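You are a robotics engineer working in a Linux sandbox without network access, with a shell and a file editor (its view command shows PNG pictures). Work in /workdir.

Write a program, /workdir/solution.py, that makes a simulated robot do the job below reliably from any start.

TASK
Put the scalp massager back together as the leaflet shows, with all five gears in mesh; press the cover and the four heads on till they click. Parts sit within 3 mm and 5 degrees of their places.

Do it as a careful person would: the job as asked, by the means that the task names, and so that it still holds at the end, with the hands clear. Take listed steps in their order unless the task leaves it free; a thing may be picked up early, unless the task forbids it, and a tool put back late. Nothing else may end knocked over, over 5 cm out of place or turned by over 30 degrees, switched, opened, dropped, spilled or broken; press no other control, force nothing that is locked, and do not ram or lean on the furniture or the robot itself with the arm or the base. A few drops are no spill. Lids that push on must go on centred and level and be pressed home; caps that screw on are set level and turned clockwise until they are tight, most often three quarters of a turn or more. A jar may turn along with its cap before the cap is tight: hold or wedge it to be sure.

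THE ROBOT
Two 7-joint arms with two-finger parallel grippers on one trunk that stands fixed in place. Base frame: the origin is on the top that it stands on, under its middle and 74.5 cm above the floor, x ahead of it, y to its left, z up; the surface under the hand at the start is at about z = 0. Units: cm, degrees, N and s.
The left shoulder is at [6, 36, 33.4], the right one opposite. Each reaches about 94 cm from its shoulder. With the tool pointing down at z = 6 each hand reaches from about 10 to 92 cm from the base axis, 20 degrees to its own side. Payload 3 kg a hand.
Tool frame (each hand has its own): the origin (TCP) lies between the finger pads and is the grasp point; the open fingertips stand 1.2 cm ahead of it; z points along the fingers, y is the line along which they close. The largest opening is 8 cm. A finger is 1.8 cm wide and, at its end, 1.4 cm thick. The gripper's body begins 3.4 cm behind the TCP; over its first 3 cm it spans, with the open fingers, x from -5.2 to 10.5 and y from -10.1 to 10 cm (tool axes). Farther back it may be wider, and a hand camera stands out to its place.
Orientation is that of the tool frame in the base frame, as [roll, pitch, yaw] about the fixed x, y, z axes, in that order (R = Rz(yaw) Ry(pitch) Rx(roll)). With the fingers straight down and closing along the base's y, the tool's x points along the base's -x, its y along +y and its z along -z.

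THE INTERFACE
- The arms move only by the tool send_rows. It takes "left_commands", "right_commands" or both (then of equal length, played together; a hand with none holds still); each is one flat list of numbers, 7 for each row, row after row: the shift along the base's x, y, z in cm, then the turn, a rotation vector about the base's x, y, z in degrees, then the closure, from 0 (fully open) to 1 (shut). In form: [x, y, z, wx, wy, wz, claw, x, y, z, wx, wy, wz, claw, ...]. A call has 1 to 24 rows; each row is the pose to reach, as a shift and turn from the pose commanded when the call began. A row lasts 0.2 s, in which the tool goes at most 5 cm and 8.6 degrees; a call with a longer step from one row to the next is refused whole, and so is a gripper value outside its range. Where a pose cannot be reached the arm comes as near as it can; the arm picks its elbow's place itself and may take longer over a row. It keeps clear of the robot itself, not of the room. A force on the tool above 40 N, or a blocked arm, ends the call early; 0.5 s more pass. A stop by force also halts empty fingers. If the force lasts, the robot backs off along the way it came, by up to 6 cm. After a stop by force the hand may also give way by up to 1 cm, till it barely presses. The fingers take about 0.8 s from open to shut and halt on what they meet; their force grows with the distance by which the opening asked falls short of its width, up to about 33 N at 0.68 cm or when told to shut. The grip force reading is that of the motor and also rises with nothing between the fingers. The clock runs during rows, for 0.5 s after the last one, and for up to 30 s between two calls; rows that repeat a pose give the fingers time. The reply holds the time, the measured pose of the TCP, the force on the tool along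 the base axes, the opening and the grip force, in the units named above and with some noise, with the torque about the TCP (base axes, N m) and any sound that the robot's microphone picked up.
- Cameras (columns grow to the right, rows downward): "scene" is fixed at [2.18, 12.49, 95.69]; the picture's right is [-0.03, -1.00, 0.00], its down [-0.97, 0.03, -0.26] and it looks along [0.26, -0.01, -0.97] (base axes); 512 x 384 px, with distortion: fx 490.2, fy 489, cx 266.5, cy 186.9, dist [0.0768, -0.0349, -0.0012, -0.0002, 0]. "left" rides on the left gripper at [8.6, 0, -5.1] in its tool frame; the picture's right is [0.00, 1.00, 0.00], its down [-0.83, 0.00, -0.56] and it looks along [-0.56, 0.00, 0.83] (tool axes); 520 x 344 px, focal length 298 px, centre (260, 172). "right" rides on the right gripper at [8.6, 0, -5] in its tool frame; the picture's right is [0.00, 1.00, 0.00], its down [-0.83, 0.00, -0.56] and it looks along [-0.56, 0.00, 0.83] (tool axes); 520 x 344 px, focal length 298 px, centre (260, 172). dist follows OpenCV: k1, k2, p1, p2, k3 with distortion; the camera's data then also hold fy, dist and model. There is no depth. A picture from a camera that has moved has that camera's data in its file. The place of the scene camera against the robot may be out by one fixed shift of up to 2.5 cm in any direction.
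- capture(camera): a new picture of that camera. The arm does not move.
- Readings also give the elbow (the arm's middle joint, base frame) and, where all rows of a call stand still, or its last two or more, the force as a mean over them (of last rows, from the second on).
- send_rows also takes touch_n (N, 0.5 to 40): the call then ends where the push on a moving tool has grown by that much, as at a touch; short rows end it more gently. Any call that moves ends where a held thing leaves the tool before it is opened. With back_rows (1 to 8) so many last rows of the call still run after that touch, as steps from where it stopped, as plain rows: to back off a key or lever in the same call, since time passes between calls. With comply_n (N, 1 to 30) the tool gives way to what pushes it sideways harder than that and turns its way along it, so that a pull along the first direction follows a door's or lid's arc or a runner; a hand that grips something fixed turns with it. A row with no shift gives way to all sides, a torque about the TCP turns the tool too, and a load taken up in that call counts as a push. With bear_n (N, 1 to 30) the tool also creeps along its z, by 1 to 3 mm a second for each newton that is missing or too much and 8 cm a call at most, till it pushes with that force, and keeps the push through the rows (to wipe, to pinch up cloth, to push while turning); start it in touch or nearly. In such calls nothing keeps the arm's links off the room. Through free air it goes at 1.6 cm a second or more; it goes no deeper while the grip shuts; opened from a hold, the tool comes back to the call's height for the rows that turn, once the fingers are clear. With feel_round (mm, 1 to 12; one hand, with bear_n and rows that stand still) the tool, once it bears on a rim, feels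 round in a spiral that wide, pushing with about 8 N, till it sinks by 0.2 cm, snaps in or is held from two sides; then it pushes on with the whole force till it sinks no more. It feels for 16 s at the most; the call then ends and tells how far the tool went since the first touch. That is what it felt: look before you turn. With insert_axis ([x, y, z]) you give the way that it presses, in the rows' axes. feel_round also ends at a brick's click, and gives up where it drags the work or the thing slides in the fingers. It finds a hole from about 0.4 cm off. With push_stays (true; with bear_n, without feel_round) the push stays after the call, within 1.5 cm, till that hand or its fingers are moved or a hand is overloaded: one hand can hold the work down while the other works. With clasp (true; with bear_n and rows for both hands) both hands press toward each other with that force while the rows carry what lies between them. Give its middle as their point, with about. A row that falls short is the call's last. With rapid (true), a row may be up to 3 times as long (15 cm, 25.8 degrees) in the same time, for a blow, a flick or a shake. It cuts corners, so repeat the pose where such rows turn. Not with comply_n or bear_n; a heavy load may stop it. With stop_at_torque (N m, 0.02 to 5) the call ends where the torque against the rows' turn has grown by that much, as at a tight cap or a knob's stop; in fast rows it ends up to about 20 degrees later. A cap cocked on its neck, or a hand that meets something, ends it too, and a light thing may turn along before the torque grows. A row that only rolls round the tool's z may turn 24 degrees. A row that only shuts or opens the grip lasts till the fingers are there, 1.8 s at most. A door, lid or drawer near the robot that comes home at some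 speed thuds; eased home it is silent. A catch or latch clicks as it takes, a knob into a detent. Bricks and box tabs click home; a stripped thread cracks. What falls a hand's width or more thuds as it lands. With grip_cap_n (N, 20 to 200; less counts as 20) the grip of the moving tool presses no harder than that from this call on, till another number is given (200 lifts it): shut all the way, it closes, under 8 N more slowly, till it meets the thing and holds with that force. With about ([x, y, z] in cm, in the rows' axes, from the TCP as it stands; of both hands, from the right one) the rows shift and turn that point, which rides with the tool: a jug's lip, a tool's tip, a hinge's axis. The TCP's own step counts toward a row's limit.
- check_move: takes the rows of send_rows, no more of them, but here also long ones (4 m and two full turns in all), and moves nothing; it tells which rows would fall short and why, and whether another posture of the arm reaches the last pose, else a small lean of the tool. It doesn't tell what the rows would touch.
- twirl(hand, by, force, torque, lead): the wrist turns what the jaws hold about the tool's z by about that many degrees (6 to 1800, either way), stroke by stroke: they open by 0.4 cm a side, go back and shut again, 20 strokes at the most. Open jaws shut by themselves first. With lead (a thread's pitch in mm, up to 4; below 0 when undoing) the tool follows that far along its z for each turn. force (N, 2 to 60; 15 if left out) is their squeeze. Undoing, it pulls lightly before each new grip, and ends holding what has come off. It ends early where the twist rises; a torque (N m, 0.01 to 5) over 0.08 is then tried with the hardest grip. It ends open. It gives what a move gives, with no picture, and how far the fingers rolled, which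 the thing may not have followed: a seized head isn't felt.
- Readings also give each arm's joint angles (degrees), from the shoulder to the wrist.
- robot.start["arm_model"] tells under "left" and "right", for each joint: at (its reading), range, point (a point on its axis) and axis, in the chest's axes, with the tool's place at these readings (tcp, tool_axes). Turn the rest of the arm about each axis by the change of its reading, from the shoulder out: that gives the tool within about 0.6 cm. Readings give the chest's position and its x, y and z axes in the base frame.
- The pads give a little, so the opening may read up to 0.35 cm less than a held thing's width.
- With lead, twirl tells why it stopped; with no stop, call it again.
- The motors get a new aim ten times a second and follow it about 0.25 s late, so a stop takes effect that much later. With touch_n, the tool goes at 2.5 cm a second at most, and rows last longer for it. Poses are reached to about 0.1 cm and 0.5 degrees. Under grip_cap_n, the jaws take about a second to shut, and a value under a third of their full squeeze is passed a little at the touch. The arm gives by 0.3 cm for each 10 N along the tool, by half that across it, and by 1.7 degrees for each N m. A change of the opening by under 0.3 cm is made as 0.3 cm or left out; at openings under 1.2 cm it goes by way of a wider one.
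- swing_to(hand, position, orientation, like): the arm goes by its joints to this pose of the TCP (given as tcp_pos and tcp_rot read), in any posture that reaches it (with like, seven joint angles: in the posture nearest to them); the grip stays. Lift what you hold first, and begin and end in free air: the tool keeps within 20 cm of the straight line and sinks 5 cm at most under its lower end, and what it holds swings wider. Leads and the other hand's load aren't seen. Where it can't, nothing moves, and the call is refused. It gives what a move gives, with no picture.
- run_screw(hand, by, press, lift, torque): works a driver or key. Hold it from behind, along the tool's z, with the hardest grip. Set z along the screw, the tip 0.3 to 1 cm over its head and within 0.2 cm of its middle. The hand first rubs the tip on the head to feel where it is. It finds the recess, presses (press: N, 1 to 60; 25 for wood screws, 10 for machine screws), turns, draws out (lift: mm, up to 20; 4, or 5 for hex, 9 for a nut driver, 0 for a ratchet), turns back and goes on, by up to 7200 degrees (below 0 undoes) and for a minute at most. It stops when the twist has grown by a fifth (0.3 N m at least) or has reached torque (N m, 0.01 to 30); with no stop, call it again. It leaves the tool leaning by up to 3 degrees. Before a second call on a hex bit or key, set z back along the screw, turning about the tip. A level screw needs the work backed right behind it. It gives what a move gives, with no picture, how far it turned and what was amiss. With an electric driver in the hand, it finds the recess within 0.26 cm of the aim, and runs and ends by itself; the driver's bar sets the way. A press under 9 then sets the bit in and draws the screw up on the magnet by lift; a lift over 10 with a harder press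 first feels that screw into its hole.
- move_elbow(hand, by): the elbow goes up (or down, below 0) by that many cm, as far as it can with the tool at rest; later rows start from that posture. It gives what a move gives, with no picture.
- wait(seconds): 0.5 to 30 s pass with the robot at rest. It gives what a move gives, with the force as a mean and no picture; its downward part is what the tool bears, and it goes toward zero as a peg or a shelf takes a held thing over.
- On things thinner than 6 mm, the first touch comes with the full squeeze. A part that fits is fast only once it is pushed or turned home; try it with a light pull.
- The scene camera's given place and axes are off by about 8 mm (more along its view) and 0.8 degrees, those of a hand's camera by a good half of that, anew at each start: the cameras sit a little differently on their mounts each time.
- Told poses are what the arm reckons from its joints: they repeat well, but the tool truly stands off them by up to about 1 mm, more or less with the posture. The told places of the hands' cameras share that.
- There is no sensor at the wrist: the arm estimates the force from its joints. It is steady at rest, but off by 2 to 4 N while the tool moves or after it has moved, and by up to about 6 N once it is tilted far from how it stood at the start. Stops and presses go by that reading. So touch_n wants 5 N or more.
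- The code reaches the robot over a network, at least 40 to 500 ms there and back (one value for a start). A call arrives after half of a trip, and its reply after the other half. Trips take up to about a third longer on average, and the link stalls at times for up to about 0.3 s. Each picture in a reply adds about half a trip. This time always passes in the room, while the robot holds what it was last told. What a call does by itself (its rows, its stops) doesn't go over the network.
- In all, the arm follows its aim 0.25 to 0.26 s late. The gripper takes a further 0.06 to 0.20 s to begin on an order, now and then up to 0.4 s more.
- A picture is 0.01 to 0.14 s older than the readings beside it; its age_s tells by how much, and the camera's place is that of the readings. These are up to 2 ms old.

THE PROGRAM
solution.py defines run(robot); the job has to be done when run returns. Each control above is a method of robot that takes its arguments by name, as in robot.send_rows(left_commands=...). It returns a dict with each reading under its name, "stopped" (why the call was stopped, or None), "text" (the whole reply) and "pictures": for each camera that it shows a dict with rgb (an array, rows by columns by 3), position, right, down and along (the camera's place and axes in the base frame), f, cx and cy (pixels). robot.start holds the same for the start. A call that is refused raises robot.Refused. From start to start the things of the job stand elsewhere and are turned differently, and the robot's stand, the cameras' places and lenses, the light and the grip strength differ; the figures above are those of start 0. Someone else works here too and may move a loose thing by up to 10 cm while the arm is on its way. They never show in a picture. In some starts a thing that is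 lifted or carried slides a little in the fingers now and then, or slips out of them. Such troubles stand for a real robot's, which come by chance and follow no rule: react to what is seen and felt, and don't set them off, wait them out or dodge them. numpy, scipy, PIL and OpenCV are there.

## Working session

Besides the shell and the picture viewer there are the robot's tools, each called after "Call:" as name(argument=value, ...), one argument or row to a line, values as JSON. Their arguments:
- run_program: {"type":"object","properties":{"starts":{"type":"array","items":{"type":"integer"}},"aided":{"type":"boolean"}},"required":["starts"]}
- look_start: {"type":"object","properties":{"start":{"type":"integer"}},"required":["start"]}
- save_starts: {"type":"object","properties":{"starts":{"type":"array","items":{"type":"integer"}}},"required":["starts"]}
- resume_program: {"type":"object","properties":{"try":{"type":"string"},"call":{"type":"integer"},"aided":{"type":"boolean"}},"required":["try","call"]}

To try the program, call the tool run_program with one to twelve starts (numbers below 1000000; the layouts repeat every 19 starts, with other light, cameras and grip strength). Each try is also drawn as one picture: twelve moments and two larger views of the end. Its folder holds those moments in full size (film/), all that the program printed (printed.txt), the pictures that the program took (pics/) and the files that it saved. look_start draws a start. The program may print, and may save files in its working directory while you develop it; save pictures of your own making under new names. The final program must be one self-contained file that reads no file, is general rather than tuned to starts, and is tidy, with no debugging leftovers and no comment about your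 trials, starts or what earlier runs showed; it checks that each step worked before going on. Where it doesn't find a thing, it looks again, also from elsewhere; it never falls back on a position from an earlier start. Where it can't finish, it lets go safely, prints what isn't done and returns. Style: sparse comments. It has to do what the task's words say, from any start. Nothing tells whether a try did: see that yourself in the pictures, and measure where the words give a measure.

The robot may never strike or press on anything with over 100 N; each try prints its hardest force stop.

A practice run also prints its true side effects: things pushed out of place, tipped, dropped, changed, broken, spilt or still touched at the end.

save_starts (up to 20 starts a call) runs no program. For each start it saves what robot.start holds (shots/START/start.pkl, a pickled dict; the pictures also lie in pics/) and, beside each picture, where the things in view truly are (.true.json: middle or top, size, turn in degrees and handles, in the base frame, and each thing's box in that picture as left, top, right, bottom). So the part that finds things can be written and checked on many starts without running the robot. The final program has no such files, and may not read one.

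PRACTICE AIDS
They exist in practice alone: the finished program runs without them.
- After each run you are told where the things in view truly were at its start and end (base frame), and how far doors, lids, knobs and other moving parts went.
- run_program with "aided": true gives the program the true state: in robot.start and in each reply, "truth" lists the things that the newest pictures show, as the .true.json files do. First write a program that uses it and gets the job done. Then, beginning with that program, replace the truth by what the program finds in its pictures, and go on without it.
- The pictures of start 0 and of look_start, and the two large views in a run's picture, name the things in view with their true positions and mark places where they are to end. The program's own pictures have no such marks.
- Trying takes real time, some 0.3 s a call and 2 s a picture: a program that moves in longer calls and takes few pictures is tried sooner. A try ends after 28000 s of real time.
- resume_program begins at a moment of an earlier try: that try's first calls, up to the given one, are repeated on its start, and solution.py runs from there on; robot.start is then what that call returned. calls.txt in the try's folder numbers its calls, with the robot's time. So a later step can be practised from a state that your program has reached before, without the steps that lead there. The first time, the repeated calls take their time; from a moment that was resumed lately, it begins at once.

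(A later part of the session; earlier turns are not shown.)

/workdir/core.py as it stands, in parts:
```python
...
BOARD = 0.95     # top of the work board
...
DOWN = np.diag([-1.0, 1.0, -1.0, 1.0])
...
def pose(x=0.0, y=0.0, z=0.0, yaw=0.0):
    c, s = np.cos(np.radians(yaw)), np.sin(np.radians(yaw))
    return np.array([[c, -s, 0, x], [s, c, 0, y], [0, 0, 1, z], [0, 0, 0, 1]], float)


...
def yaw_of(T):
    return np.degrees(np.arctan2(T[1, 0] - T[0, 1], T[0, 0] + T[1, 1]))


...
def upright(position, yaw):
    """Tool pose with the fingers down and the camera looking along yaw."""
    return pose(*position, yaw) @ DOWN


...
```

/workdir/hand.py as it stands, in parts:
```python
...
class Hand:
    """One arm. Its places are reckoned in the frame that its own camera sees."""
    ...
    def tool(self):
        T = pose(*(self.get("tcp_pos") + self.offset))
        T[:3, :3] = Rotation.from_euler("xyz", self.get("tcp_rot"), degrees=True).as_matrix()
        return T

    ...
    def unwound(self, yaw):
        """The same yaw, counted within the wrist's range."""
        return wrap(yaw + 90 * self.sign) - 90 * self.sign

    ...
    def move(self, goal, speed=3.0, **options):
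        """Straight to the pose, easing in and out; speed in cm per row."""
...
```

```bash
cd /workdir; ls; cat core.py; cat hand.py; cat exp.py
```

```text
C0.npy
C2.npy
__pycache__
cal0.npy
cal2.npy
calb0.npy
calb2.npy
core.py
crop.py
dev.py
exp.py
g1.py
g2.py
g3.py
g4.py
geo.py
hand.py
l1
l2
lib.py
mont.py
pics
pk.py
runs
shape.py
shots
solution.py
start0
t1.py
t2.py
t3.py
"""Assembles the scalp massager: motor gear, four shaft gears, cover, four heads. Units: cm, degrees, N."""
import cv2
import numpy as np
from scipy.optimize import least_squares
from scipy.spatial import ConvexHull
from scipy.spatial.transform import Rotation

BOARD = 0.95     # top of the work board
RIM = 5.28       # heights over the housing's foot
FLOOR = 3.53
PIN_TIP = 4.64
PITCH = 3.25     # from the middle pin to the others
DOWN = np.diag([-1.0, 1.0, -1.0, 1.0])


# ---------------------------------------------------------------- poses

def pose(x=0.0, y=0.0, z=0.0, yaw=0.0):
    c, s = np.cos(np.radians(yaw)), np.sin(np.radians(yaw))
    return np.array([[c, -s, 0, x], [s, c, 0, y], [0, 0, 1, z], [0, 0, 0, 1]], float)


def rigid(shift, turn):
    T = pose(*shift)
    T[:3, :3] = Rotation.from_rotvec(turn, degrees=True).as_matrix()
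    return T


def apply(T, points):
    return points @ T[:3, :3].T + T[:3, 3]


inv = np.linalg.inv
norm = np.linalg.norm


def yaw_of(T):
    return np.degrees(np.arctan2(T[1, 0] - T[0, 1], T[0, 0] + T[1, 1]))


def tilt_of(T):
    return np.degrees(np.arccos(np.clip(T[2, 2], -1, 1)))


def wrap(angle, period=360):
    return (angle + period / 2) % period - period / 2


def heading(yaw):
    return pose(yaw=yaw)[:3, 0]


def upright(position, yaw):
    """Tool pose with the fingers down and the camera looking along yaw."""
    return pose(*position, yaw) @ DOWN


# ---------------------------------------------------------------- shapes

class Solid:
    """A convex body that knows its outline and what it hides."""

    def __init__(self, points):
        hull = ConvexHull(points)
        faces = hull.equations
        self.planes = np.unique(faces.round(6), axis=0)
        edges = np.array([(corners[k - 1], corners[k - 2], i, j)
                          for i, (corners, beside) in enumerate(zip(hull.simplices, hull.neighbors))
                          for k, j in enumerate(beside) if i < j])
        self.ends = points[edges[:, :2]]
        self.faces = faces[edges[:, 2:]]
        self.sharp = (self.faces[:, 0, :3] * self.faces[:, 1, :3]).sum(1) < 0.2
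        self.middle = points.mean(0)
        self.radius = norm(points - self.middle, axis=1).max()

    def outline(self, eye):
        front = self.faces @ np.append(eye, 1) > 0
        return self.ends[(front[:, 0] != front[:, 1]) | (front.all(1) & self.sharp)]

    def hides(self, points, eye, grow):
        rays = points - eye
        near = norm(np.cross(rays, self.middle - eye), axis=1) < (self.radius + 0.5) * norm(rays, axis=1)
        a = points[near] @ self.planes[:, :3].T + self.planes[:, 3] - grow
        b = self.planes @ np.append(eye, 1) - grow
        t = a / (a - b + 1e-12)
        enter = np.where((a > 0) & (b <= 0), t, 0).max(1)
        leave = np.where((a <= 0) & (b > 0), t, 1).min(1)
        near[near] = (enter < leave) & ~((a > 0) & (b > 0)).any(1)
        return near


class Shape:
    """Convex bodies together with closed lines drawn on them."""

    def __init__(self, clouds, loops=()):
        self.clouds, self.loops = list(clouds), list(loops)
        self.solids = [Solid(c) for c in self.clouds]

    def hides(self, points, eye, grow):
        hidden = np.zeros(len(points), bool)
        for solid in self.solids:
            hidden[~hidden] = solid.hides(points[~hidden], eye, grow)
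        return hidden

    def contour(self, eye, spacing):
        ends = np.vstack([s.outline(eye) for s in self.solids]
                         + [np.stack([p, np.roll(p, -1, 0)], 1) for p in self.loops])
        along = ends[:, 1] - ends[:, 0]
        length = norm(along, axis=1)
        total = np.cumsum(length)
        at = np.arange(spacing / 2, total[-1], spacing)
        i = np.searchsorted(total, at)
        tangents = along[i] / length[i, None]
        points = ends[i, 1] - tangents * (total[i] - at)[:, None]
        seen = ~self.hides(points, eye, -0.01)
        return points[seen], tangents[seen]


def ring(radius, z, x=0.0, y=0.0, n=32, power=2):
    t = np.arange(n) * 2 * np.pi / n
    r = radius / (np.abs(np.cos(t)) ** power + np.abs(np.sin(t)) ** power) ** (1 / power)
    return np.stack([x + r * np.cos(t), y + r * np.sin(t), np.full(n, float(z))], 1)


def lathe(profile, **where):
    return np.vstack([ring(r, z, **where) for r, z in profile])


def around(points, n):
    return [apply(pose(yaw=360 * k / n), np.array(points, float)) for k in range(n)]


def box(xs, ys, zs):
    return np.array([[x, y, z] for x in xs for y in ys for z in zs], float)


CORNER = PITCH / np.sqrt(2)
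TOOTH = np.vstack([box([x], [-w, w], [0.16, 0.49]) for x, w in ((1.2, 0.2), (1.55, 0.16), (1.8, 0.07))]
                  + [box([1.2, 1.7], [0], [0.03, 0.62])])
WHEEL = [lathe([(1.35, 0), (1.35, 0.65)])] + around(TOOTH, 12)
STEM = [lathe([(0.65, 0.65), (0.65, 2.32), (0.57, 2.4)]), lathe([(0.4, 2.4), (0.4, 3.33), (0.28, 3.45)])]
PRONG = lathe([(0.42, 1.35), (0.33, 2.43), (0.286, 2.63), (0.166, 2.776), (0.03, 2.83)], x=0.81, n=20)
PLATE = np.vstack(around([[2.575, 2.575, z] + 2.5 * heading(a) for a in range(0, 91, 18) for z in (0, 0.32)], 4))
SHELL = lathe([(4.5, 0), (4.93, 0.65), (5.2, 5.18), (5.1, RIM)], n=80, power=4)
MOUTH = ring(4.7, RIM + 0.001, n=80, power=4)

MOTOR_GEAR = Shape(WHEEL + [lathe([(0.7, 0.65), (0.7, 1.55), (0.62, 1.63)])])
SHAFT_GEAR = Shape(WHEEL + STEM)
HEAD = Shape([lathe([(1.31, 0), (1.31, 1.35)])] + around(PRONG, 4))
COVER = Shape([PLATE, lathe([(0.94, 0.32), (0.94, 1.68), (0.82, 1.8)])], around(ring(0.75, 0.325, CORNER, CORNER), 4))
HOUSING = Shape([SHELL], [MOUTH])
OPENING = Shape([], [MOUTH])
WALL = Shape(np.vstack([ring(r, z, n=24, power=4)[[k - 1, k]] for r in (4.7, 5.2) for z in (0, RIM)]) for k in range(24))


def fingers(width):
    half = width / 2
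    tip = box([-0.9, 0.9], [half, half + 1.4], [-0.8, 1.2])
    root = np.vstack([box([-0.9, 0.9], [half + 0.5, half + 1.4], [-0.8]), box([-1.1, 1.1], [half + 1.2, half + 2.8], [-3.4])])
    return Shape(around(tip, 2) + around(root, 2))


# ---------------------------------------------------------------- pictures

def sample(image, uv, method=cv2.INTER_LINEAR):
    uv = uv.astype(np.float32)
    return cv2.remap(image, uv[..., 0], uv[..., 1], method, borderMode=cv2.BORDER_CONSTANT)


def told_pose(picture):
    T = pose(*picture["position"])
    T[:3, :3] = Rotation.from_matrix(np.array([picture[k] for k in ("right", "down", "along")]).T).as_matrix()
    return T


class View:
    """One picture with its camera; finds known shapes in it by their edges."""

    def __init__(self, picture, correction=np.eye(4)):
        self.rgb = np.ascontiguousarray(picture["rgb"], np.uint8)
        self.told = told_pose(picture)
        self.correct(correction)
        self.focal = np.array([picture["f"], picture.get("fy") or picture["f"]])
        self.centre = np.array([picture["cx"], picture["cy"]]) - 0.5
        dist = picture.get("dist")
        self.dist = None if dist is None else np.array(dist, float)
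        self.blockers = []
        self.light = cv2.GaussianBlur((self.rgb.astype(np.float32) / 255) ** 2.2, (0, 0), 0.7)
        level = cv2.GaussianBlur(self.light, (0, 0), 2.5)
        level = level + level.mean(2, keepdims=True) + 0.03
        gx, gy = (cv2.Sobel(self.light, -1, *d, ksize=1) / level for d in ((1, 0), (0, 1)))
        tensor = np.dstack([(gx * gx - gy * gy).sum(2), (2 * gx * gy).sum(2), (gx * gx + gy * gy).sum(2)])
        tensor = cv2.GaussianBlur(tensor, (0, 0), 0.7)
        self.grain = tensor[..., :2] / (tensor[..., 2:] + 0.005 + 2 * np.median(tensor[..., 2]))

    def correct(self, correction):
        self.camera = self.told @ correction
        self.eye = self.camera[:3, 3]

    def project(self, points):
        q = (points - self.eye) @ self.camera[:3, :3]
        xy = q[..., :2] / np.maximum(q[..., 2:], 0.1)
        if self.dist is not None:
            r2 = np.minimum((xy * xy).sum(-1, keepdims=True), 1.0)
            xy = xy * (1 + r2 * (self.dist[0] + r2 * (self.dist[1] + r2 * self.dist[4])))
        return xy * self.focal + self.centre

    def inside(self, uv, margin=4):
        return ((uv >= margin) & (uv < np.array(self.rgb.shape[1::-1]) - margin)).all(-1)

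    def hidden(self, points, blockers=()):
        hidden = np.zeros(len(points), bool)
        for shape, T in [*self.blockers, *blockers]:
            hidden |= shape.hides(apply(inv(T), points), apply(inv(T), self.eye), 0.08)
        return hidden

    def pixel(self, point):
        """Size of a pixel at that point."""
        return max((point - self.eye) @ self.camera[:3, 2], 1.0) / self.focal[0]

    def contour(self, shape, T, blockers=(), spacing=2.0):
        """Visible contour points, their normals in the picture, and the share of the contour that they are."""
        points, tangents = shape.contour(apply(inv(T), self.eye), spacing * self.pixel(T[:3, 3]))
        points = apply(T, points)
        uv = self.project(points)
        along = self.project(points + 0.01 * tangents @ T[:3, :3].T) - uv
        length = norm(along, axis=1)
        normals = along[:, ::-1] * [1, -1] / (length[:, None] + 1e-12)
        seen = self.inside(uv) & ~self.hidden(points, blockers)
        keep = seen & (length > 0.3 * np.median(length))
        return points[keep], normals[keep], seen.mean()

    def agreement(self, points, normals):
        """How well the picture's edges run along the contour: near 0 by chance, 1 at best."""
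        doubled = np.stack([normals[:, 0] ** 2 - normals[:, 1] ** 2, 2 * normals[:, 0] * normals[:, 1]], 1)
        return (sample(self.grain, self.project(points)) * doubled).sum(-1).mean(-1)

    def score(self, shape, T, blockers=()):
        points, normals, share = self.contour(shape, T, blockers)
        return float(self.agreement(points[None], normals)[0]) if share > 0.15 and len(points) > 20 else 0.0

    def search(self, shape, starts, span, blockers=(), axes=((1, 0, 0), (0, 1, 0))):
        """The best match among the start poses, each shifted by up to span along both axes."""
        best, found = -1.0, starts[0]
        step = max(1.5 * self.pixel(found[:3, 3]), span / 24)
        ticks = np.arange(-int(span / step), int(span / step) + 1) * step
        shifts = np.stack(np.meshgrid(ticks, ticks), -1).reshape(-1, 2) @ np.array(axes, float)
        for T in starts:
            points, normals, _ = self.contour(shape, T, blockers)
            if len(points) > 20:
                few = slice(None, None, 1 + len(points) // 200)
                scores = self.agreement(points[few] + shifts[:, None], normals[few])
                if scores.max() > best:
                    best, found = scores.max(), pose(*shifts[scores.argmax()]) @ T
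        return found

    def edges(self, points, normals, reach):
        """For each point, the nearby edge along its normal and that edge's weight."""
        offsets = np.arange(-reach - 1, reach + 1.01, 0.5)
        uv = self.project(points)
        line = uv[:, None] + offsets[:, None] * normals[:, None]
        aside = (normals[:, ::-1] * [0.8, -0.8])[:, None]
        profile = sum(sample(self.light, line + k * aside, cv2.INTER_CUBIC) for k in (-1, 0, 1)) / 3
        level = profile.mean(1, keepdims=True)
        slope = norm((profile[:, 2:] - profile[:, :-2]) / (level + level.mean(2, keepdims=True) + 0.03), axis=2)
        a, b, c = slope[:, :-2], slope[:, 1:-1], slope[:, 2:]
        offsets = offsets[2:-2]
        peak = (b >= a) & (b > c)
        pick = np.arange(len(uv)), (peak * b * np.exp(-(offsets / reach) ** 2)).argmax(1)
        a, b, c = a[pick], b[pick], c[pick]
        offset = offsets[pick[1]] + 0.25 * np.clip((a - c) / (a - 2 * b + c - 1e-9), -1, 1)
        return uv + offset[:, None] * normals, peak[pick] * b ** 2 / (b ** 2 + 0.06 ** 2)

    def refine(self, shape, T, slack, blockers=(), frame=None, prior=None):
        """Fits the pose to the edges. slack: how far it may plausibly shift along and turn about the frame's axes."""
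        frame = pose(*T[:3, 3]) if frame is None else frame
        slack = np.maximum(slack, 1e-4)
        prior = T if prior is None else prior
        change = inv(frame) @ T @ inv(prior) @ frame
        x = np.append(change[:3, 3], Rotation.from_matrix(change[:3, :3]).as_rotvec(degrees=True))

        def moved(x):
            return frame @ rigid(x[:3], x[3:]) @ inv(frame) @ prior

        for reach in (3.5, 2.5, 1.5, 1.5):
            points, normals, _ = self.contour(shape, moved(x), blockers)
            if len(points) < 20:
                break
            targets, weights = self.edges(points, normals, reach)
            local = apply(inv(moved(x)), points)

            def misfit(x):
                return ((self.project(apply(moved(x), local)) - targets) * normals).sum(1)

            slopes = np.stack([misfit(x + d) - misfit(x) for d in 1e-3 * np.eye(6)], 1) / 1e-3
            for _ in range(4):
                r = misfit(x)
                w = 0.5 * weights / (1 + (r / (0.3 * reach)) ** 2)
                x = x - np.linalg.solve(slopes.T * w @ slopes + np.diag(slack ** -2.0), slopes.T @ (w * r) + x / slack ** 2)
        return moved(x), self.score(shape, moved(x), blockers)

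    def locate(self, shape, T, span, period, blockers=(), turn=None):
        """Finds a shape that stands level near T."""
        turn = period / 2 if turn is None else turn
        step = 5 if shape not in (HEAD,) else 10
        starts = [T @ pose(yaw=a) for a in np.arange(-turn, turn + 0.1, step) if a < period / 2]
        return self.refine(shape, self.search(shape, starts, span, blockers), [1, 1, 0, 0, 0, 10], blockers)


def calibrate(views, housing):
    """The camera's true place on the hand, from views of the housing's opening from several sides."""
    x = np.array([0, 0, 0, 0, 0, 0, housing[0, 3], housing[1, 3], yaw_of(housing)], float)
    seen = []
    for view, T in views:
        points, normals, _ = view.contour(OPENING, T, spacing=4)
        seen.append((view, apply(inv(T), points), normals, *view.edges(points, normals, 2.0)))

    def misfit(x):
        rows = [x[:3] / 0.5, x[3:6] / 0.5]
        for view, local, normals, targets, weights in seen:
            view.correct(rigid(x[:3], x[3:6]))
            uv = view.project(apply(pose(x[6], x[7], BOARD, x[8]), local))
            rows.append(weights * ((uv - targets) * normals).sum(1))
        return np.concatenate(rows)

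    for scale in (5.0, 0.5):
        result = least_squares(misfit, x, loss="soft_l1", f_scale=scale)
        x = result.x
    return rigid(x[:3], x[3:6]), pose(x[6], x[7], BOARD, x[8]), np.percentile(np.abs(result.fun), 70)


# ---------------------------------------------------------------- arms

class Hand:
    """One arm. Its places are reckoned in the frame that its own camera sees."""

    def __init__(self, robot, side):
        self.robot, self.side = robot, side
        self.sign = 1 if side == "left" else -1
        self.reading = robot.start
        self.offset = np.zeros(3)
        self.mount = inv(self.tool) @ told_pose(robot.start["pictures"][side])
        self.aim = self.tool
        self.closure = 0.0 if self.get("grasp_force") < 5 else 1.0
        self.correction = np.eye(4)
        self.calibrated = False
        self.clicks = 0

    def get(self, name):
        return self.reading[f"{self.side}_{name}"]

    @property
    def tool(self):
        T = pose(*(self.get("tcp_pos") + self.offset))
        T[:3, :3] = Rotation.from_euler("xyz", self.get("tcp_rot"), degrees=True).as_matrix()
        return T

    @property
    def width(self):
        return self.get("gripper_width")

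    def unwound(self, yaw):
        """The same yaw, counted within the wrist's range."""
        return wrap(yaw + 90 * self.sign) - 90 * self.sign

    def send(self, poses, **options):
        rows = []
        for T in poses:
            turn = Rotation.from_matrix(T[:3, :3] @ self.aim[:3, :3].T).as_rotvec(degrees=True)
            rows += [*(T[:3, 3] - self.aim[:3, 3]), *turn, self.closure]
        self.reading = self.robot.send_rows(**{f"{self.side}_commands": [float(v) for v in rows]}, **options)
        self.clicks += "click" in self.reading["text"]
        short = norm(self.tool[:3, 3] - poses[-1][:3, 3]) > 1.5
        self.aim = self.tool if self.reading["stopped"] or short or "bear_n" in options else poses[-1]
        return not (self.reading["stopped"] or short)

    def move(self, goal, speed=3.0, **options):
        """Straight to the pose, easing in and out; speed in cm per row."""
        start = self.aim
        yaws = [self.unwound(yaw_of(T @ DOWN)) for T in (start, goal)]
        leans = [Rotation.from_matrix((pose(yaw=-a) @ T @ DOWN)[:3, :3]).as_rotvec(degrees=True) for a, T in zip(yaws, (start, goal))]
        shift = goal[:3, 3] - start[:3, 3]
        rows = max(norm(shift) / speed, (abs(yaws[1] - yaws[0]) + norm(leans[1] - leans[0])) / 8)
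        weights = np.ones(int(np.ceil(rows)) + 1)
        weights[[0, -1]] = 0.5
        poses = [pose(*(start[:3, 3] + k * shift), yaws[0] + k * (yaws[1] - yaws[0]))
                 @ rigid([0, 0, 0], leans[0] + k * (leans[1] - leans[0])) @ DOWN
                 for k in [*np.cumsum(weights) / weights.sum(), 1.0]]
        calls = np.array_split(np.array(poses), int(np.ceil(len(poses) / 21)))
        return all(self.send(call, **options) for call in calls)

    def settle(self, goal, tolerance=0.03):
        """Takes out the arm's own error at a pose that it has nearly reached."""
        for _ in range(3):
            error = goal[:3, 3] - self.tool[:3, 3]
            if norm(error[:2]) < tolerance and abs(error[2]) < 2 * tolerance:
                return
            self.send([pose(*error) @ self.aim] * 2)

    def grip(self, width):
        self.closure = float(np.clip(1 - width / 8, 0, 1))
        self.send([self.aim] * 3)

    def look(self):
        view = View(self.robot.capture(camera=self.side)["pictures"][self.side], self.correction)
        view.tool = view.told @ inv(self.mount)
        view.blockers = [(fingers(self.width), view.tool)]
        change = view.tool[:3, 3] - self.tool[:3, 3]
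        self.offset = self.offset + change
        self.aim = pose(*change) @ self.aim
        return view

import pickle
def vec(T): return np.round(np.r_[T[:3,3],Rotation.from_matrix(T[:3,:3]).as_rotvec(degrees=True)],3)
def show(h,tag):
    r=h.reading
    print(tag,np.round(h.tool[:3,3],2),'F',h.get('contact_force'),'w',h.width,[l[:90] for l in r['text'].split('\n') if not l.startswith(('left','right','chest','clock'))])
def run(robot):
    np.set_printoptions(suppress=True,linewidth=200)
    L,R=Hand(robot,'left'),Hand(robot,'right')
    TR=robot.start['truth']
    get=lambda n:[pose(*t['centre'][:2],BOARD,t['yaw']) for t in TR if t['name']==n]
    for h,y in ((L,58),(R,-5)):
        h.move(upright([*h.tool[:2,3],35],0)); h.move(upright([32,y,35],0))
    H=get('scalp massager')[0]@pose(yaw=90); h=R
    cnt=[0]
    def look(tag):
        v=h.look(); cnt[0]+=1
        pickle.dump(dict(rgb=v.rgb,told=v.told,tool=v.tool,C=h.correction,w=h.width),open(f'{cnt[0]:03d}_{tag}.pkl','wb')); return v
    h.move(upright([H[0,3]-11,H[1,3],25],0)); look('survey')
    vs=[]
    for yaw,fw,side,z in ((0,0,3,13),(0,0,-3,13),(70,0,0,12),(140,0,0,12)):
        h.move(upright(H[:3,3]+fw*heading(yaw)+side*heading(yaw+90)+[0,0,z-BOARD],yaw)); v=look('cal')
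        T=v.search(HOUSING,[H],2); T,s=v.refine(HOUSING,T,[1,1,.5,.5,.5,10]); T,s=v.refine(OPENING,T,[1,1,.5,.5,.5,10]); vs.append((v,T))
    h.correction,H,e=calibrate(vs,T); print('cal',vec(h.correction),vec(H),e)
    b=yaw_of(H)
    def one(name,shape,T,period,gyaw,gz,w,seat,entry,iyaw,push):
        nonlocal H
        h.closure=1-(w+2)/8
        h.move(upright([*h.aim[:2,3],13],yaw_of(h.aim@DOWN))); h.move(upright([*T[:2,3],13],gyaw)); h.move(upright([*T[:2,3],6.5],gyaw))
        v=look(name+'pre'); T,s=v.locate(shape,T,1,period); print(name,'found',vec(T),round(s,2))
        g=upright([*T[:2,3],BOARD+gz],gyaw); h.move(g,1.5); h.settle(g); h.grip(0)
        v=look(name+'grip'); T,s=v.refine(shape,T,[1,1,0,0,0,10]); held=inv(v.tool)@T; print('  held',vec(DOWN@held),round(s,2),h.width)
        h.move(upright([*T[:2,3],13],gyaw))
        S=lambda:H@seat
        yaw=iyaw+wrap(yaw_of(S())-(iyaw+yaw_of(T)-gyaw),period); print('  yaw',yaw-iyaw)
        h.move(upright([*S()[:2,3],13],yaw))
        for up in (entry+2.5,entry+.25,entry+.25):
            goal=upright([0,0,0],yaw); goal[:3,3]=S()[:3,3]+[0,0,up]-(goal@held)[:3,3]
            if shape is COVER and up>entry+1: goal=pose(*4*heading(yaw))@goal
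            h.move(goal,1.5); h.settle(goal)
            v=look(name+'hov'); P,s=v.refine(shape,v.tool@held,[.1,.1,.1,1,1,3],frame=v.tool); held2=inv(v.tool)@P
            if shape is HEAD:
                C,s2=v.refine(COVER,H@pose(0,0,RIM),[1,1,0,0,0,10],[(shape,P)]); H2=C@pose(0,0,-RIM)
            else: H2,s2=v.refine(OPENING,H,[1,1,0,0,0,10],[(shape,P)])
            print('  hov held',vec(DOWN@held2),round(s,2),'H',vec(H2),round(s2,2),'err',np.round(P[:3,3]-(H2@seat)[:3,3],3))
            if s2>.4 and not(shape is COVER and up<entry+1): H=H2
        top=h.tool[2,3]; want=S()[2,3]-(upright([0,0,0],yaw)@held)[2,3]
        h.move(pose(0,0,want-top-.4)@h.aim,.15,touch_n=7); show(h,f'  down {h.tool[2,3]-want:.2f}')
        if push:
            for f in (10,15,20,25,30):
                c=h.clicks
                h.send([h.aim]*6,bear_n=f); show(h,f'  bear{f} {h.tool[2,3]-want:.2f}')
                if h.clicks>c: break
        look(name+'in')
        h.grip(w+.7); show(h,'  open'); h.move(pose(0,0,5)@h.aim,1.5); v=look(name+'after')
        bl=[(WALL,H)] if not push else []
        P,s=v.refine(shape,S(),[1,1,1,1,1,10],bl); print('  after',vec(inv(S())@P),round(s,2))
    one('m',MOTOR_GEAR,get('motor gear')[0],30,-35,1.95,1.4,pose(0,0,FLOOR),1.11,45,0)
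    for k,T in enumerate(get('shaft gear')):
        a=45+90*k; iy=b+a%180
        gy=iy+yaw_of(T)-(b+15); gy=wrap(gy,30)
        one('s',SHAFT_GEAR,T,30,gy,2.55,1.3,pose(*PITCH*heading(a)[:2],FLOOR,15),1.11,iy,0)
    T=get('gear cover')[0]@pose(yaw=90)
    one('c',COVER,T,90,yaw_of(T),1.65,1.9,pose(0,0,RIM),1.72,b,1)
    for k,T in enumerate(get('massage head')):
        a=45+90*k; iy=b+a%180
        gy=wrap(yaw_of(T)+45-85,90)+85
        one('h',HEAD,T,90,gy,1.6,2.62,pose(*PITCH*heading(a)[:2],RIM+.65),1.07,iy,1)
    h.move(upright([H[0,3]-3,H[1,3],16],0)); look('end')
```

```bash
cd /workdir; ls runs/007_start0; cat runs/007_start0/printed.txt; cat runs/007_start0/calls.txt | tail -30; cat dev.py
```

```text
001_survey.pkl
002_cal.pkl
003_cal.pkl
004_cal.pkl
005_cal.pkl
006_mpre.pkl
calls.txt
film
film.png
pics
printed.txt
solution.py
cal [ 0.347 -0.386  0.055  0.21  -0.092  0.171] [28.805 15.246  0.95   0.     0.     3.803] 0.18730577736453108
m found [ 22.005  26.322   0.95    0.      0.    -79.175] 0.52
Traceback (most recent call last):
  File "solution.py", line 469, in run
    one('m',MOTOR_GEAR,get('motor gear')[0],30,-35,1.95,1.4,pose(0,0,FLOOR),1.11,45,0)
    ~~~^^^^^^^^^^^^^^^^^^^^^^^^^^^^^^^^^^^^^^^^^^^^^^^^^^^^^^^^^^^^^^^^^^^^^^^^^^^^^^^
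  File "solution.py", line 442, in one
    g=upright([*T[:2,3],BOARD+gz],gyaw); h.move(g,1.5); h.settle(g); h.grip(0)
                                                        ~~~~~~~~^^^
  File "solution.py", line 398, in settle
    self.send([pose(*error) @ self.aim] * 2)
    ~~~~~~~~~^^^^^^^^^^^^^^^^^^^^^^^^^^^^^^^
  File "solution.py", line 371, in send
    self.reading = self.robot.send_rows(**{f"{self.side}_commands": [float(v) for v in rows]}, **options)
                   ~~~~~~~~~~~~~~~~~~~~^^^^^^^^^^^^^^^^^^^^^^^^^^^^^^^^^^^^^^^^^^^^^^^^^^^^^^^^^^^^^^^^^^
Refused: row 1 steps farther than a row can; nothing moved
1 1.6 s send_rows
2 4.6 s send_rows
3 6.4 s send_rows
4 9.4 s send_rows
5 12.7 s send_rows
6 13.2 s capture
7 16.1 s send_rows
8 16.6 s capture
9 19.0 s send_rows
10 19.6 s capture
11 23.2 s send_rows
12 23.7 s capture
13 27.2 s send_rows
14 27.9 s capture
15 29.9 s send_rows
16 33.4 s send_rows
17 36.8 s send_rows
18 38.3 s send_rows
19 38.9 s capture
20 40.5 s send_rows
import pickle, glob, time, numpy as np, cv2
from scipy.spatial.transform import Rotation
np.set_printoptions(suppress=True,linewidth=200,precision=3)
def load(f): return pickle.load(open(f,'rb'))
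def overlay(v,items,size=420,pad=12,full=False,label=''):
    uvs=[v.project(v.contour(sh,T,bl,spacing=2.5)[0]) for sh,T,bl in items]
    uv=np.vstack(uvs+[np.zeros((0,2))])
    if full or len(uv)==0: c=np.array([260,172]); k=260
    else: c=(uv.min(0)+uv.max(0))/2; k=(uv.max(0)-uv.min(0)).max()/2+pad
    g=np.linspace(k,-k,size); X,Y=np.meshgrid(g+c[0],g+c[1])
    im=cv2.remap(v.rgb,X.astype(np.float32),Y.astype(np.float32),cv2.INTER_CUBIC).astype(float)
    im=np.clip(im/np.percentile(im,99.8)*255,0,255).astype(np.uint8)
    for u,col in zip(uvs,[(0,255,0),(0,120,255),(255,255,0),(255,0,255)]*9):
        for p in (k-(u-c))/(2*k)*(size-1): cv2.circle(im,(int(round(p[0])),int(round(p[1]))),1 if k<100 else 0,col,-1)
    cv2.putText(im,label,(3,14),0,.45,(255,255,0),1)
    return im
def sheet(ims,cols,out='pics/v1.png'):
    ims=list(ims)
    while len(ims)%cols: ims.append(ims[0]*0)
    cv2.imwrite(out,np.vstack([np.hstack(ims[i:i+cols]) for i in range(0,len(ims),cols)])[...,::-1])
def vec(T): return np.r_[T[:3,3],Rotation.from_matrix(T[:3,:3]).as_rotvec(degrees=True)]
```

View /workdir/runs/007_start0/film.png

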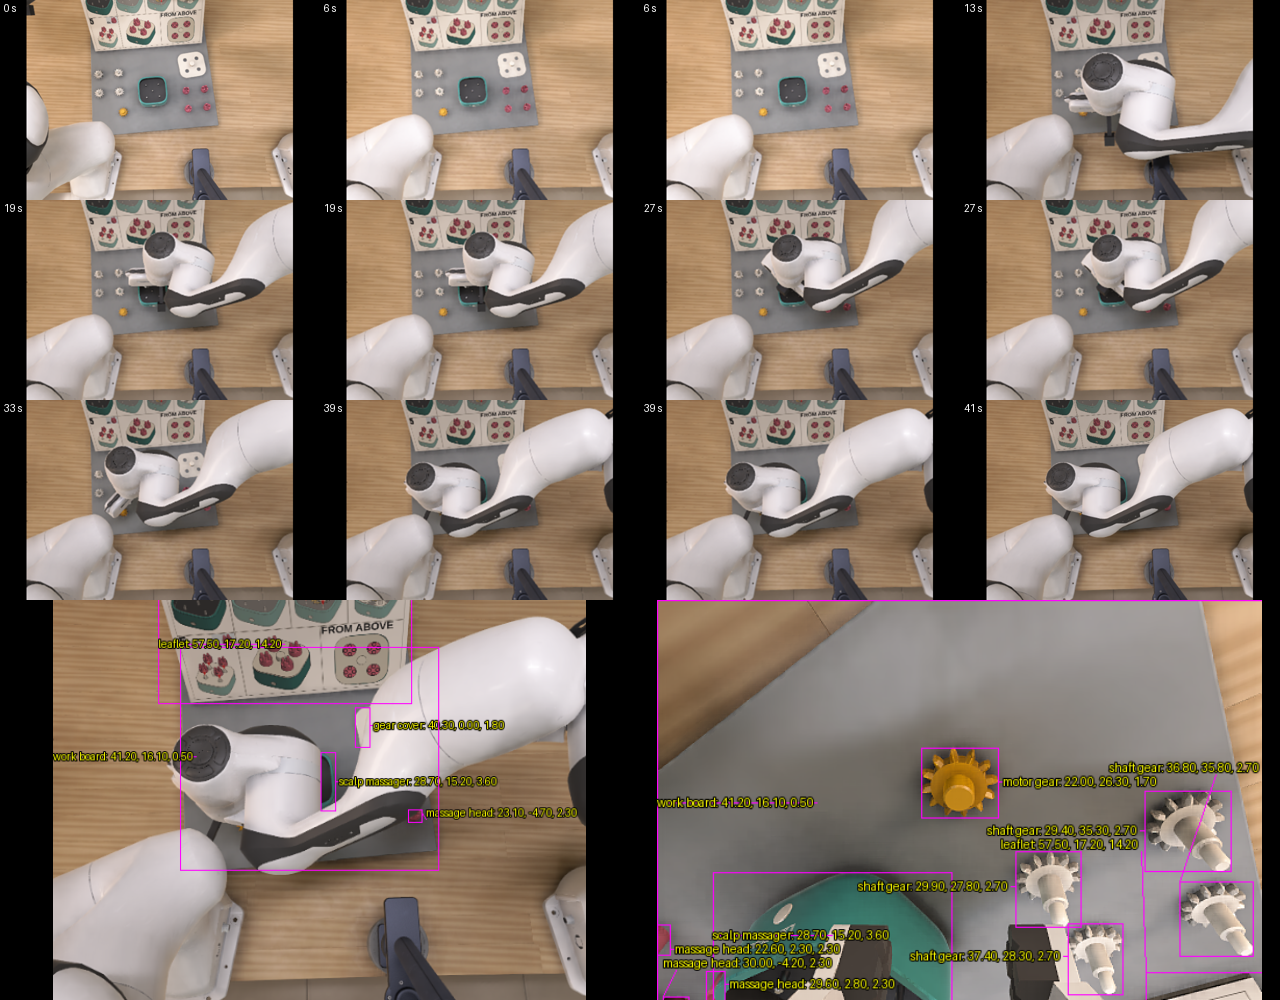

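```bash
cd /workdir; ls runs/007_start0/pics; cat runs/007_start0/pics/*19*json | head -40; cat > solution.py <<'EOF'
import numpy as np
def run(robot):
    print(robot.start['text'] if 'text' in robot.start else robot.start.keys())
    r=robot.check_move(right_commands=[0,0,-3,0,0,0,0.5, 0,0,-6,0,0,0,0.5, 0,0,-10,0,0,0,0.5]); print(r['text']); print(r.keys())
    r=robot.send_rows(right_commands=[0,0,-3,0,0,0,0.5, 0,0,-6,0,0,0,0.5, 0,0,-9,0,0,0,0.5]); print(r['text']); print(r['stopped'])
EOF
```

```text
000_left.json
000_left.png
000_right.json
000_right.png
000_scene.json
000_scene.png
008_right.json
008_right.png
010_right.json
010_right.png
013_right.json
013_right.png
015_right.json
015_right.png
018_right.json
018_right.png
024_right.json
024_right.pngcat: 'runs/007_start0/pics/*19*json': No such file or directory
```

Call:
resume_program(
  try="007_start0",
  call=17,
  aided=true,
)

```text
start 0: the program ran to its end; ended at 39 s after 2 calls; force stops 0; side effects: none; picture: runs/008_start0/film.png
truly, at the start (base frame, cm): scalp massager middle [28.7, 15.2, 3.6], turned -86.0 degrees; motor gear middle [22.0, 26.3, 1.7], turned -79.0 degrees; shaft gear middle [29.9, 27.8, 2.7], turned -86.0 degrees; shaft gear middle [29.4, 35.3, 2.7], turned -75.0 degrees; shaft gear middle [37.4, 28.3, 2.7], turned -64.0 degrees; shaft gear middle [36.8, 35.8, 2.7], turned -53.0 degrees; gear cover middle [40.3, 0.0, 1.8], turned -82.0 degrees; massage head middle [22.6, 2.3, 2.3], turned -86.0 degrees; massage head middle [23.1, -4.7, 2.3], turned -66.0 degrees; massage head middle [29.6, 2.8, 2.3], turned -46.0 degrees; massage head middle [30.0, -4.2, 2.3], turned -26.0 degrees; leaflet middle [57.5, 17.2, 14.2], turned -86.0 degrees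; work board middle [41.2, 16.1, 0.5], turned -86.0 degrees
truly, at the end (base frame, cm): scalp massager middle [28.7, 15.2, 3.6], turned -86.0 degrees; motor gear middle [22.0, 26.3, 1.7], turned -79.0 degrees; shaft gear middle [29.9, 27.8, 2.7], turned -86.0 degrees; shaft gear middle [29.4, 35.3, 2.7], turned -75.0 degrees; shaft gear middle [37.4, 28.3, 2.7], turned -64.0 degrees; shaft gear middle [36.8, 35.8, 2.7], turned -53.0 degrees; gear cover middle [40.3, 0.0, 1.8], turned -82.0 degrees; massage head middle [22.6, 2.3, 2.3], turned -86.0 degrees; massage head middle [23.1, -4.7, 2.3], turned -66.0 degrees; massage head middle [29.6, 2.8, 2.3], turned -46.0 degrees; massage head middle [30.0, -4.2, 2.3], turned -26.0 degrees; work board middle [41.2, 16.1, 0.5], turned -86.0 degrees; leaflet middle [57.5, 17.2, 14.2], turned -86.0 degrees
clock: 36.8
left_tcp_pos: [32.02, 58.01, 35.01]
left_tcp_rot: [179.9, 0.1, -180.0]
left_contact_force: [-0.9, -1.1, 0.3]
left_torque: [0.15, -0.01, 0.02]
left_gripper_width: 7.99
left_grasp_force: 0.1
left_joint angles: [-23.4, -40.0, -14.9, 151.6, -10.3, 67.7, -31.0]
left_elbow: [-7.91, 32.29, 62.72]
right_tcp_pos: [22.1, 25.81, 12.99]
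right_tcp_rot: [-179.8, -0.2, 151.8]
right_contact_force: [2.1, -1.0, -1.7]
right_torque: [0.2, 0.07, -0.12]
right_gripper_width: 3.38
right_grasp_force: 0.2
right_joint angles: [48.1, 34.5, 29.6, 106.3, -22.9, 45.3, 118.0]
right_elbow: [18.9, -15.58, 55.39]
right hand out of reach, approached as far as the arm can: row 10 (row 10: the arm would meet the other arm; short by 0.2 cm and 3.0 degrees)
right joints allow a turn about the tool's z of: [0.0, -350.0]
chest position: [-0.0, -0.0, 33.39]
chest axes: [[1.0, 0.0, 0.0], [0.0, 1.0, 0.0], [0.0, 0.0, 1.0]]
right hand would fall short: row 1, 2, 3 (row 1: the arm would meet the robot's body; short by 0.4 cm and 0.0 degrees; no clear posture reaches the last pose from here; it does with the tool turned by [-9.0, 29.0, 0.0] degrees about the base axes)
dict_keys(['stopped', 'text', 'right hand would fall short', 'truth', 'pictures'])
clock: 39.2
left_tcp_pos: [32.02, 58.01, 35.01]
left_tcp_rot: [179.9, 0.1, -180.0]
left_contact_force: [-0.9, -1.1, 0.3]
left_torque: [0.15, -0.02, 0.03]
left_gripper_width: 7.99
left_grasp_force: 0.2
left_joint angles: [-23.4, -40.0, -14.9, 151.6, -10.3, 67.7, -31.0]
left_elbow: [-7.91, 32.29, 62.72]
right_tcp_pos: [22.12, 25.81, 10.36]
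right_tcp_rot: [-179.8, -0.2, 151.9]
right_contact_force: [2.3, 2.0, -1.7]
right_torque: [-0.1, 0.22, 0.05]
right_gripper_width: 3.98
right_grasp_force: 0.0
right_joint angles: [52.1, 36.3, 24.9, 106.3, -21.4, 42.2, 116.9]
right_elbow: [18.49, -14.38, 54.39]
right hand out of reach, approached as far as the arm can: row 1 (row 1: the arm would meet the robot's body; short by 0.4 cm and 0.0 degrees)
right joints allow a turn about the tool's z of: [0.0, -50.0]
chest position: [-0.0, -0.0, 33.39]
chest axes: [[1.0, 0.0, 0.0], [0.0, 1.0, 0.0], [0.0, 0.0, 1.0]]
None
```

```bash
cd /workdir; cat > exp2.py <<'EOF'

def run(robot):
    L,R=Hand(robot,'left'),Hand(robot,'right')
    TR=robot.start['truth']
    get=lambda n:[pose(*t['centre'][:2],BOARD,t['yaw']) for t in TR if t['name']==n]
    for h,y in ((L,58),(R,-5)):
        h.move(upright([*h.tool[:2,3],35],0)); h.move(upright([32,y,35],0))
    H=get('scalp massager')[0]
    def chk(h,p,yaw):
        y0=h.unwound(yaw_of(h.aim@DOWN)); rows=[]
        for z in (13,p[2]):
            rows+=[*(np.array([p[0],p[1],z])-h.aim[:3,3]),0,0,yaw-y0,0.6]
        r=robot.check_move(**{h.side+'_commands':[float(v) for v in rows]})
        t=r['text']
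        if 'short' not in t: return '.'
        return 'B' if 'body' in t else 'A' if 'other arm' in t else 'j' if 'joint' in t else 'x'
    for h in (R,L):
        h.move(upright([*H[:2,3],20],-90*h.sign))
        print(h.side,h.get('joint angles'),h.reading['text'].split('\n')[-4:])
        for n,z in (('motor gear',2.95),('shaft gear',3.6),('gear cover',2.7),('massage head',2.6),('scalp massager',6.5)):
            for T in get(n):
                print(n[:6],np.round(T[:2,3]),''.join(chk(h,[*T[:2,3],z],-h.sign*y) for y in range(-60,271,15)))
        h.move(upright([32,58 if h is L else -30,35],0))
EOF
cat core.py hand.py exp2.py > solution.py
```

```text
(no output)
```

Call:
run_program(
  starts=[0],
  aided=true,
)

```text
start 0: the program ran to its end; ended at 316 s after 514 calls; force stops 0; side effects: none; picture: runs/009_start0/film.png
truly, at the start (base frame, cm): scalp massager middle [28.7, 15.2, 3.6], turned -86.0 degrees; motor gear middle [22.0, 26.3, 1.7], turned -79.0 degrees; shaft gear middle [29.9, 27.8, 2.7], turned -86.0 degrees; shaft gear middle [29.4, 35.3, 2.7], turned -75.0 degrees; shaft gear middle [37.4, 28.3, 2.7], turned -64.0 degrees; shaft gear middle [36.8, 35.8, 2.7], turned -53.0 degrees; gear cover middle [40.3, 0.0, 1.8], turned -82.0 degrees; massage head middle [22.6, 2.3, 2.3], turned -86.0 degrees; massage head middle [23.1, -4.7, 2.3], turned -66.0 degrees; massage head middle [29.6, 2.8, 2.3], turned -46.0 degrees; massage head middle [30.0, -4.2, 2.3], turned -26.0 degrees; leaflet middle [57.5, 17.2, 14.2], turned -86.0 degrees; work board middle [41.2, 16.1, 0.5], turned -86.0 degrees
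truly, at the end (base frame, cm): scalp massager middle [28.7, 15.2, 3.6], turned -86.0 degrees; motor gear middle [22.0, 26.3, 1.7], turned -79.0 degrees; shaft gear middle [29.9, 27.8, 2.7], turned -86.0 degrees; shaft gear middle [29.4, 35.3, 2.7], turned -75.0 degrees; shaft gear middle [37.4, 28.3, 2.7], turned -64.0 degrees; shaft gear middle [36.8, 35.8, 2.7], turned -53.0 degrees; gear cover middle [40.3, 0.0, 1.8], turned -82.0 degrees; massage head middle [22.6, 2.3, 2.3], turned -86.0 degrees; massage head middle [23.1, -4.7, 2.3], turned -66.0 degrees; massage head middle [29.6, 2.8, 2.3], turned -46.0 degrees; massage head middle [30.0, -4.2, 2.3], turned -26.0 degrees
right [49.0, 12.5, 17.4, 124.0, -5.4, 44.3, -20.3] ['right_elbow: [13.7, -23.4, 62.52]', "right joints allow a turn about the tool's z of: [140.0, -220.0]", 'chest position: [-0.0, -0.0, 33.39]', 'chest axes: [[1.0, 0.0, 0.0], [0.0, 1.0, 0.0], [0.0, 0.0, 1.0]]']
motor  [22. 26.] AAABB.BBBBB.......BBBBB
shaft  [30. 28.] A......................
shaft  [29. 35.] AA.....................
shaft  [37. 28.] .......................
shaft  [37. 36.] .......................
gear c [40.  0.] .......................
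massag [23.  2.] .......................
massag [23. -5.] .......................
massag [30.  3.] .......................
massag [30. -4.] .......................
scalp  [29. 15.] .......................
left [81.4, -40.4, -46.9, 168.3, -38.8, 49.0, -19.9] ['right_elbow: [-14.21, -42.99, 58.1]', "left joints allow a turn about the tool's z of: [210.0, -210.0]", 'chest position: [-0.0, -0.0, 33.39]', 'chest axes: [[1.0, -0.0001, 0.0], [0.0001, 1.0, 0.0], [0.0, 0.0, 1.0]]']
motor  [22. 26.] jjjjjjjjjjjjjjjjjjjjjjj
shaft  [30. 28.] BBBBBjBBBBBBBjBjBjjjjjj
shaft  [29. 35.] jjjjjjjjjjjjjjjjjjjjjjj
shaft  [37. 28.] ......................B
shaft  [37. 36.] ...................jBBB
gear c [40.  0.] .......................
massag [23.  2.] .......................
massag [23. -5.] .......................
massag [30.  3.] .......................
massag [30. -4.] .......................
scalp  [29. 15.] .......................
```

```bash
cd /workdir; sed -i "s/get('motor gear')\[0\],30,-35,/get('motor gear')[0],30,160,/; s/pose(0,0,FLOOR),1.11,45,0)/pose(0,0,FLOOR),1.11,135,0)/" exp.py; cat core.py hand.py exp.py > solution.py
```

```text
(no output)
```

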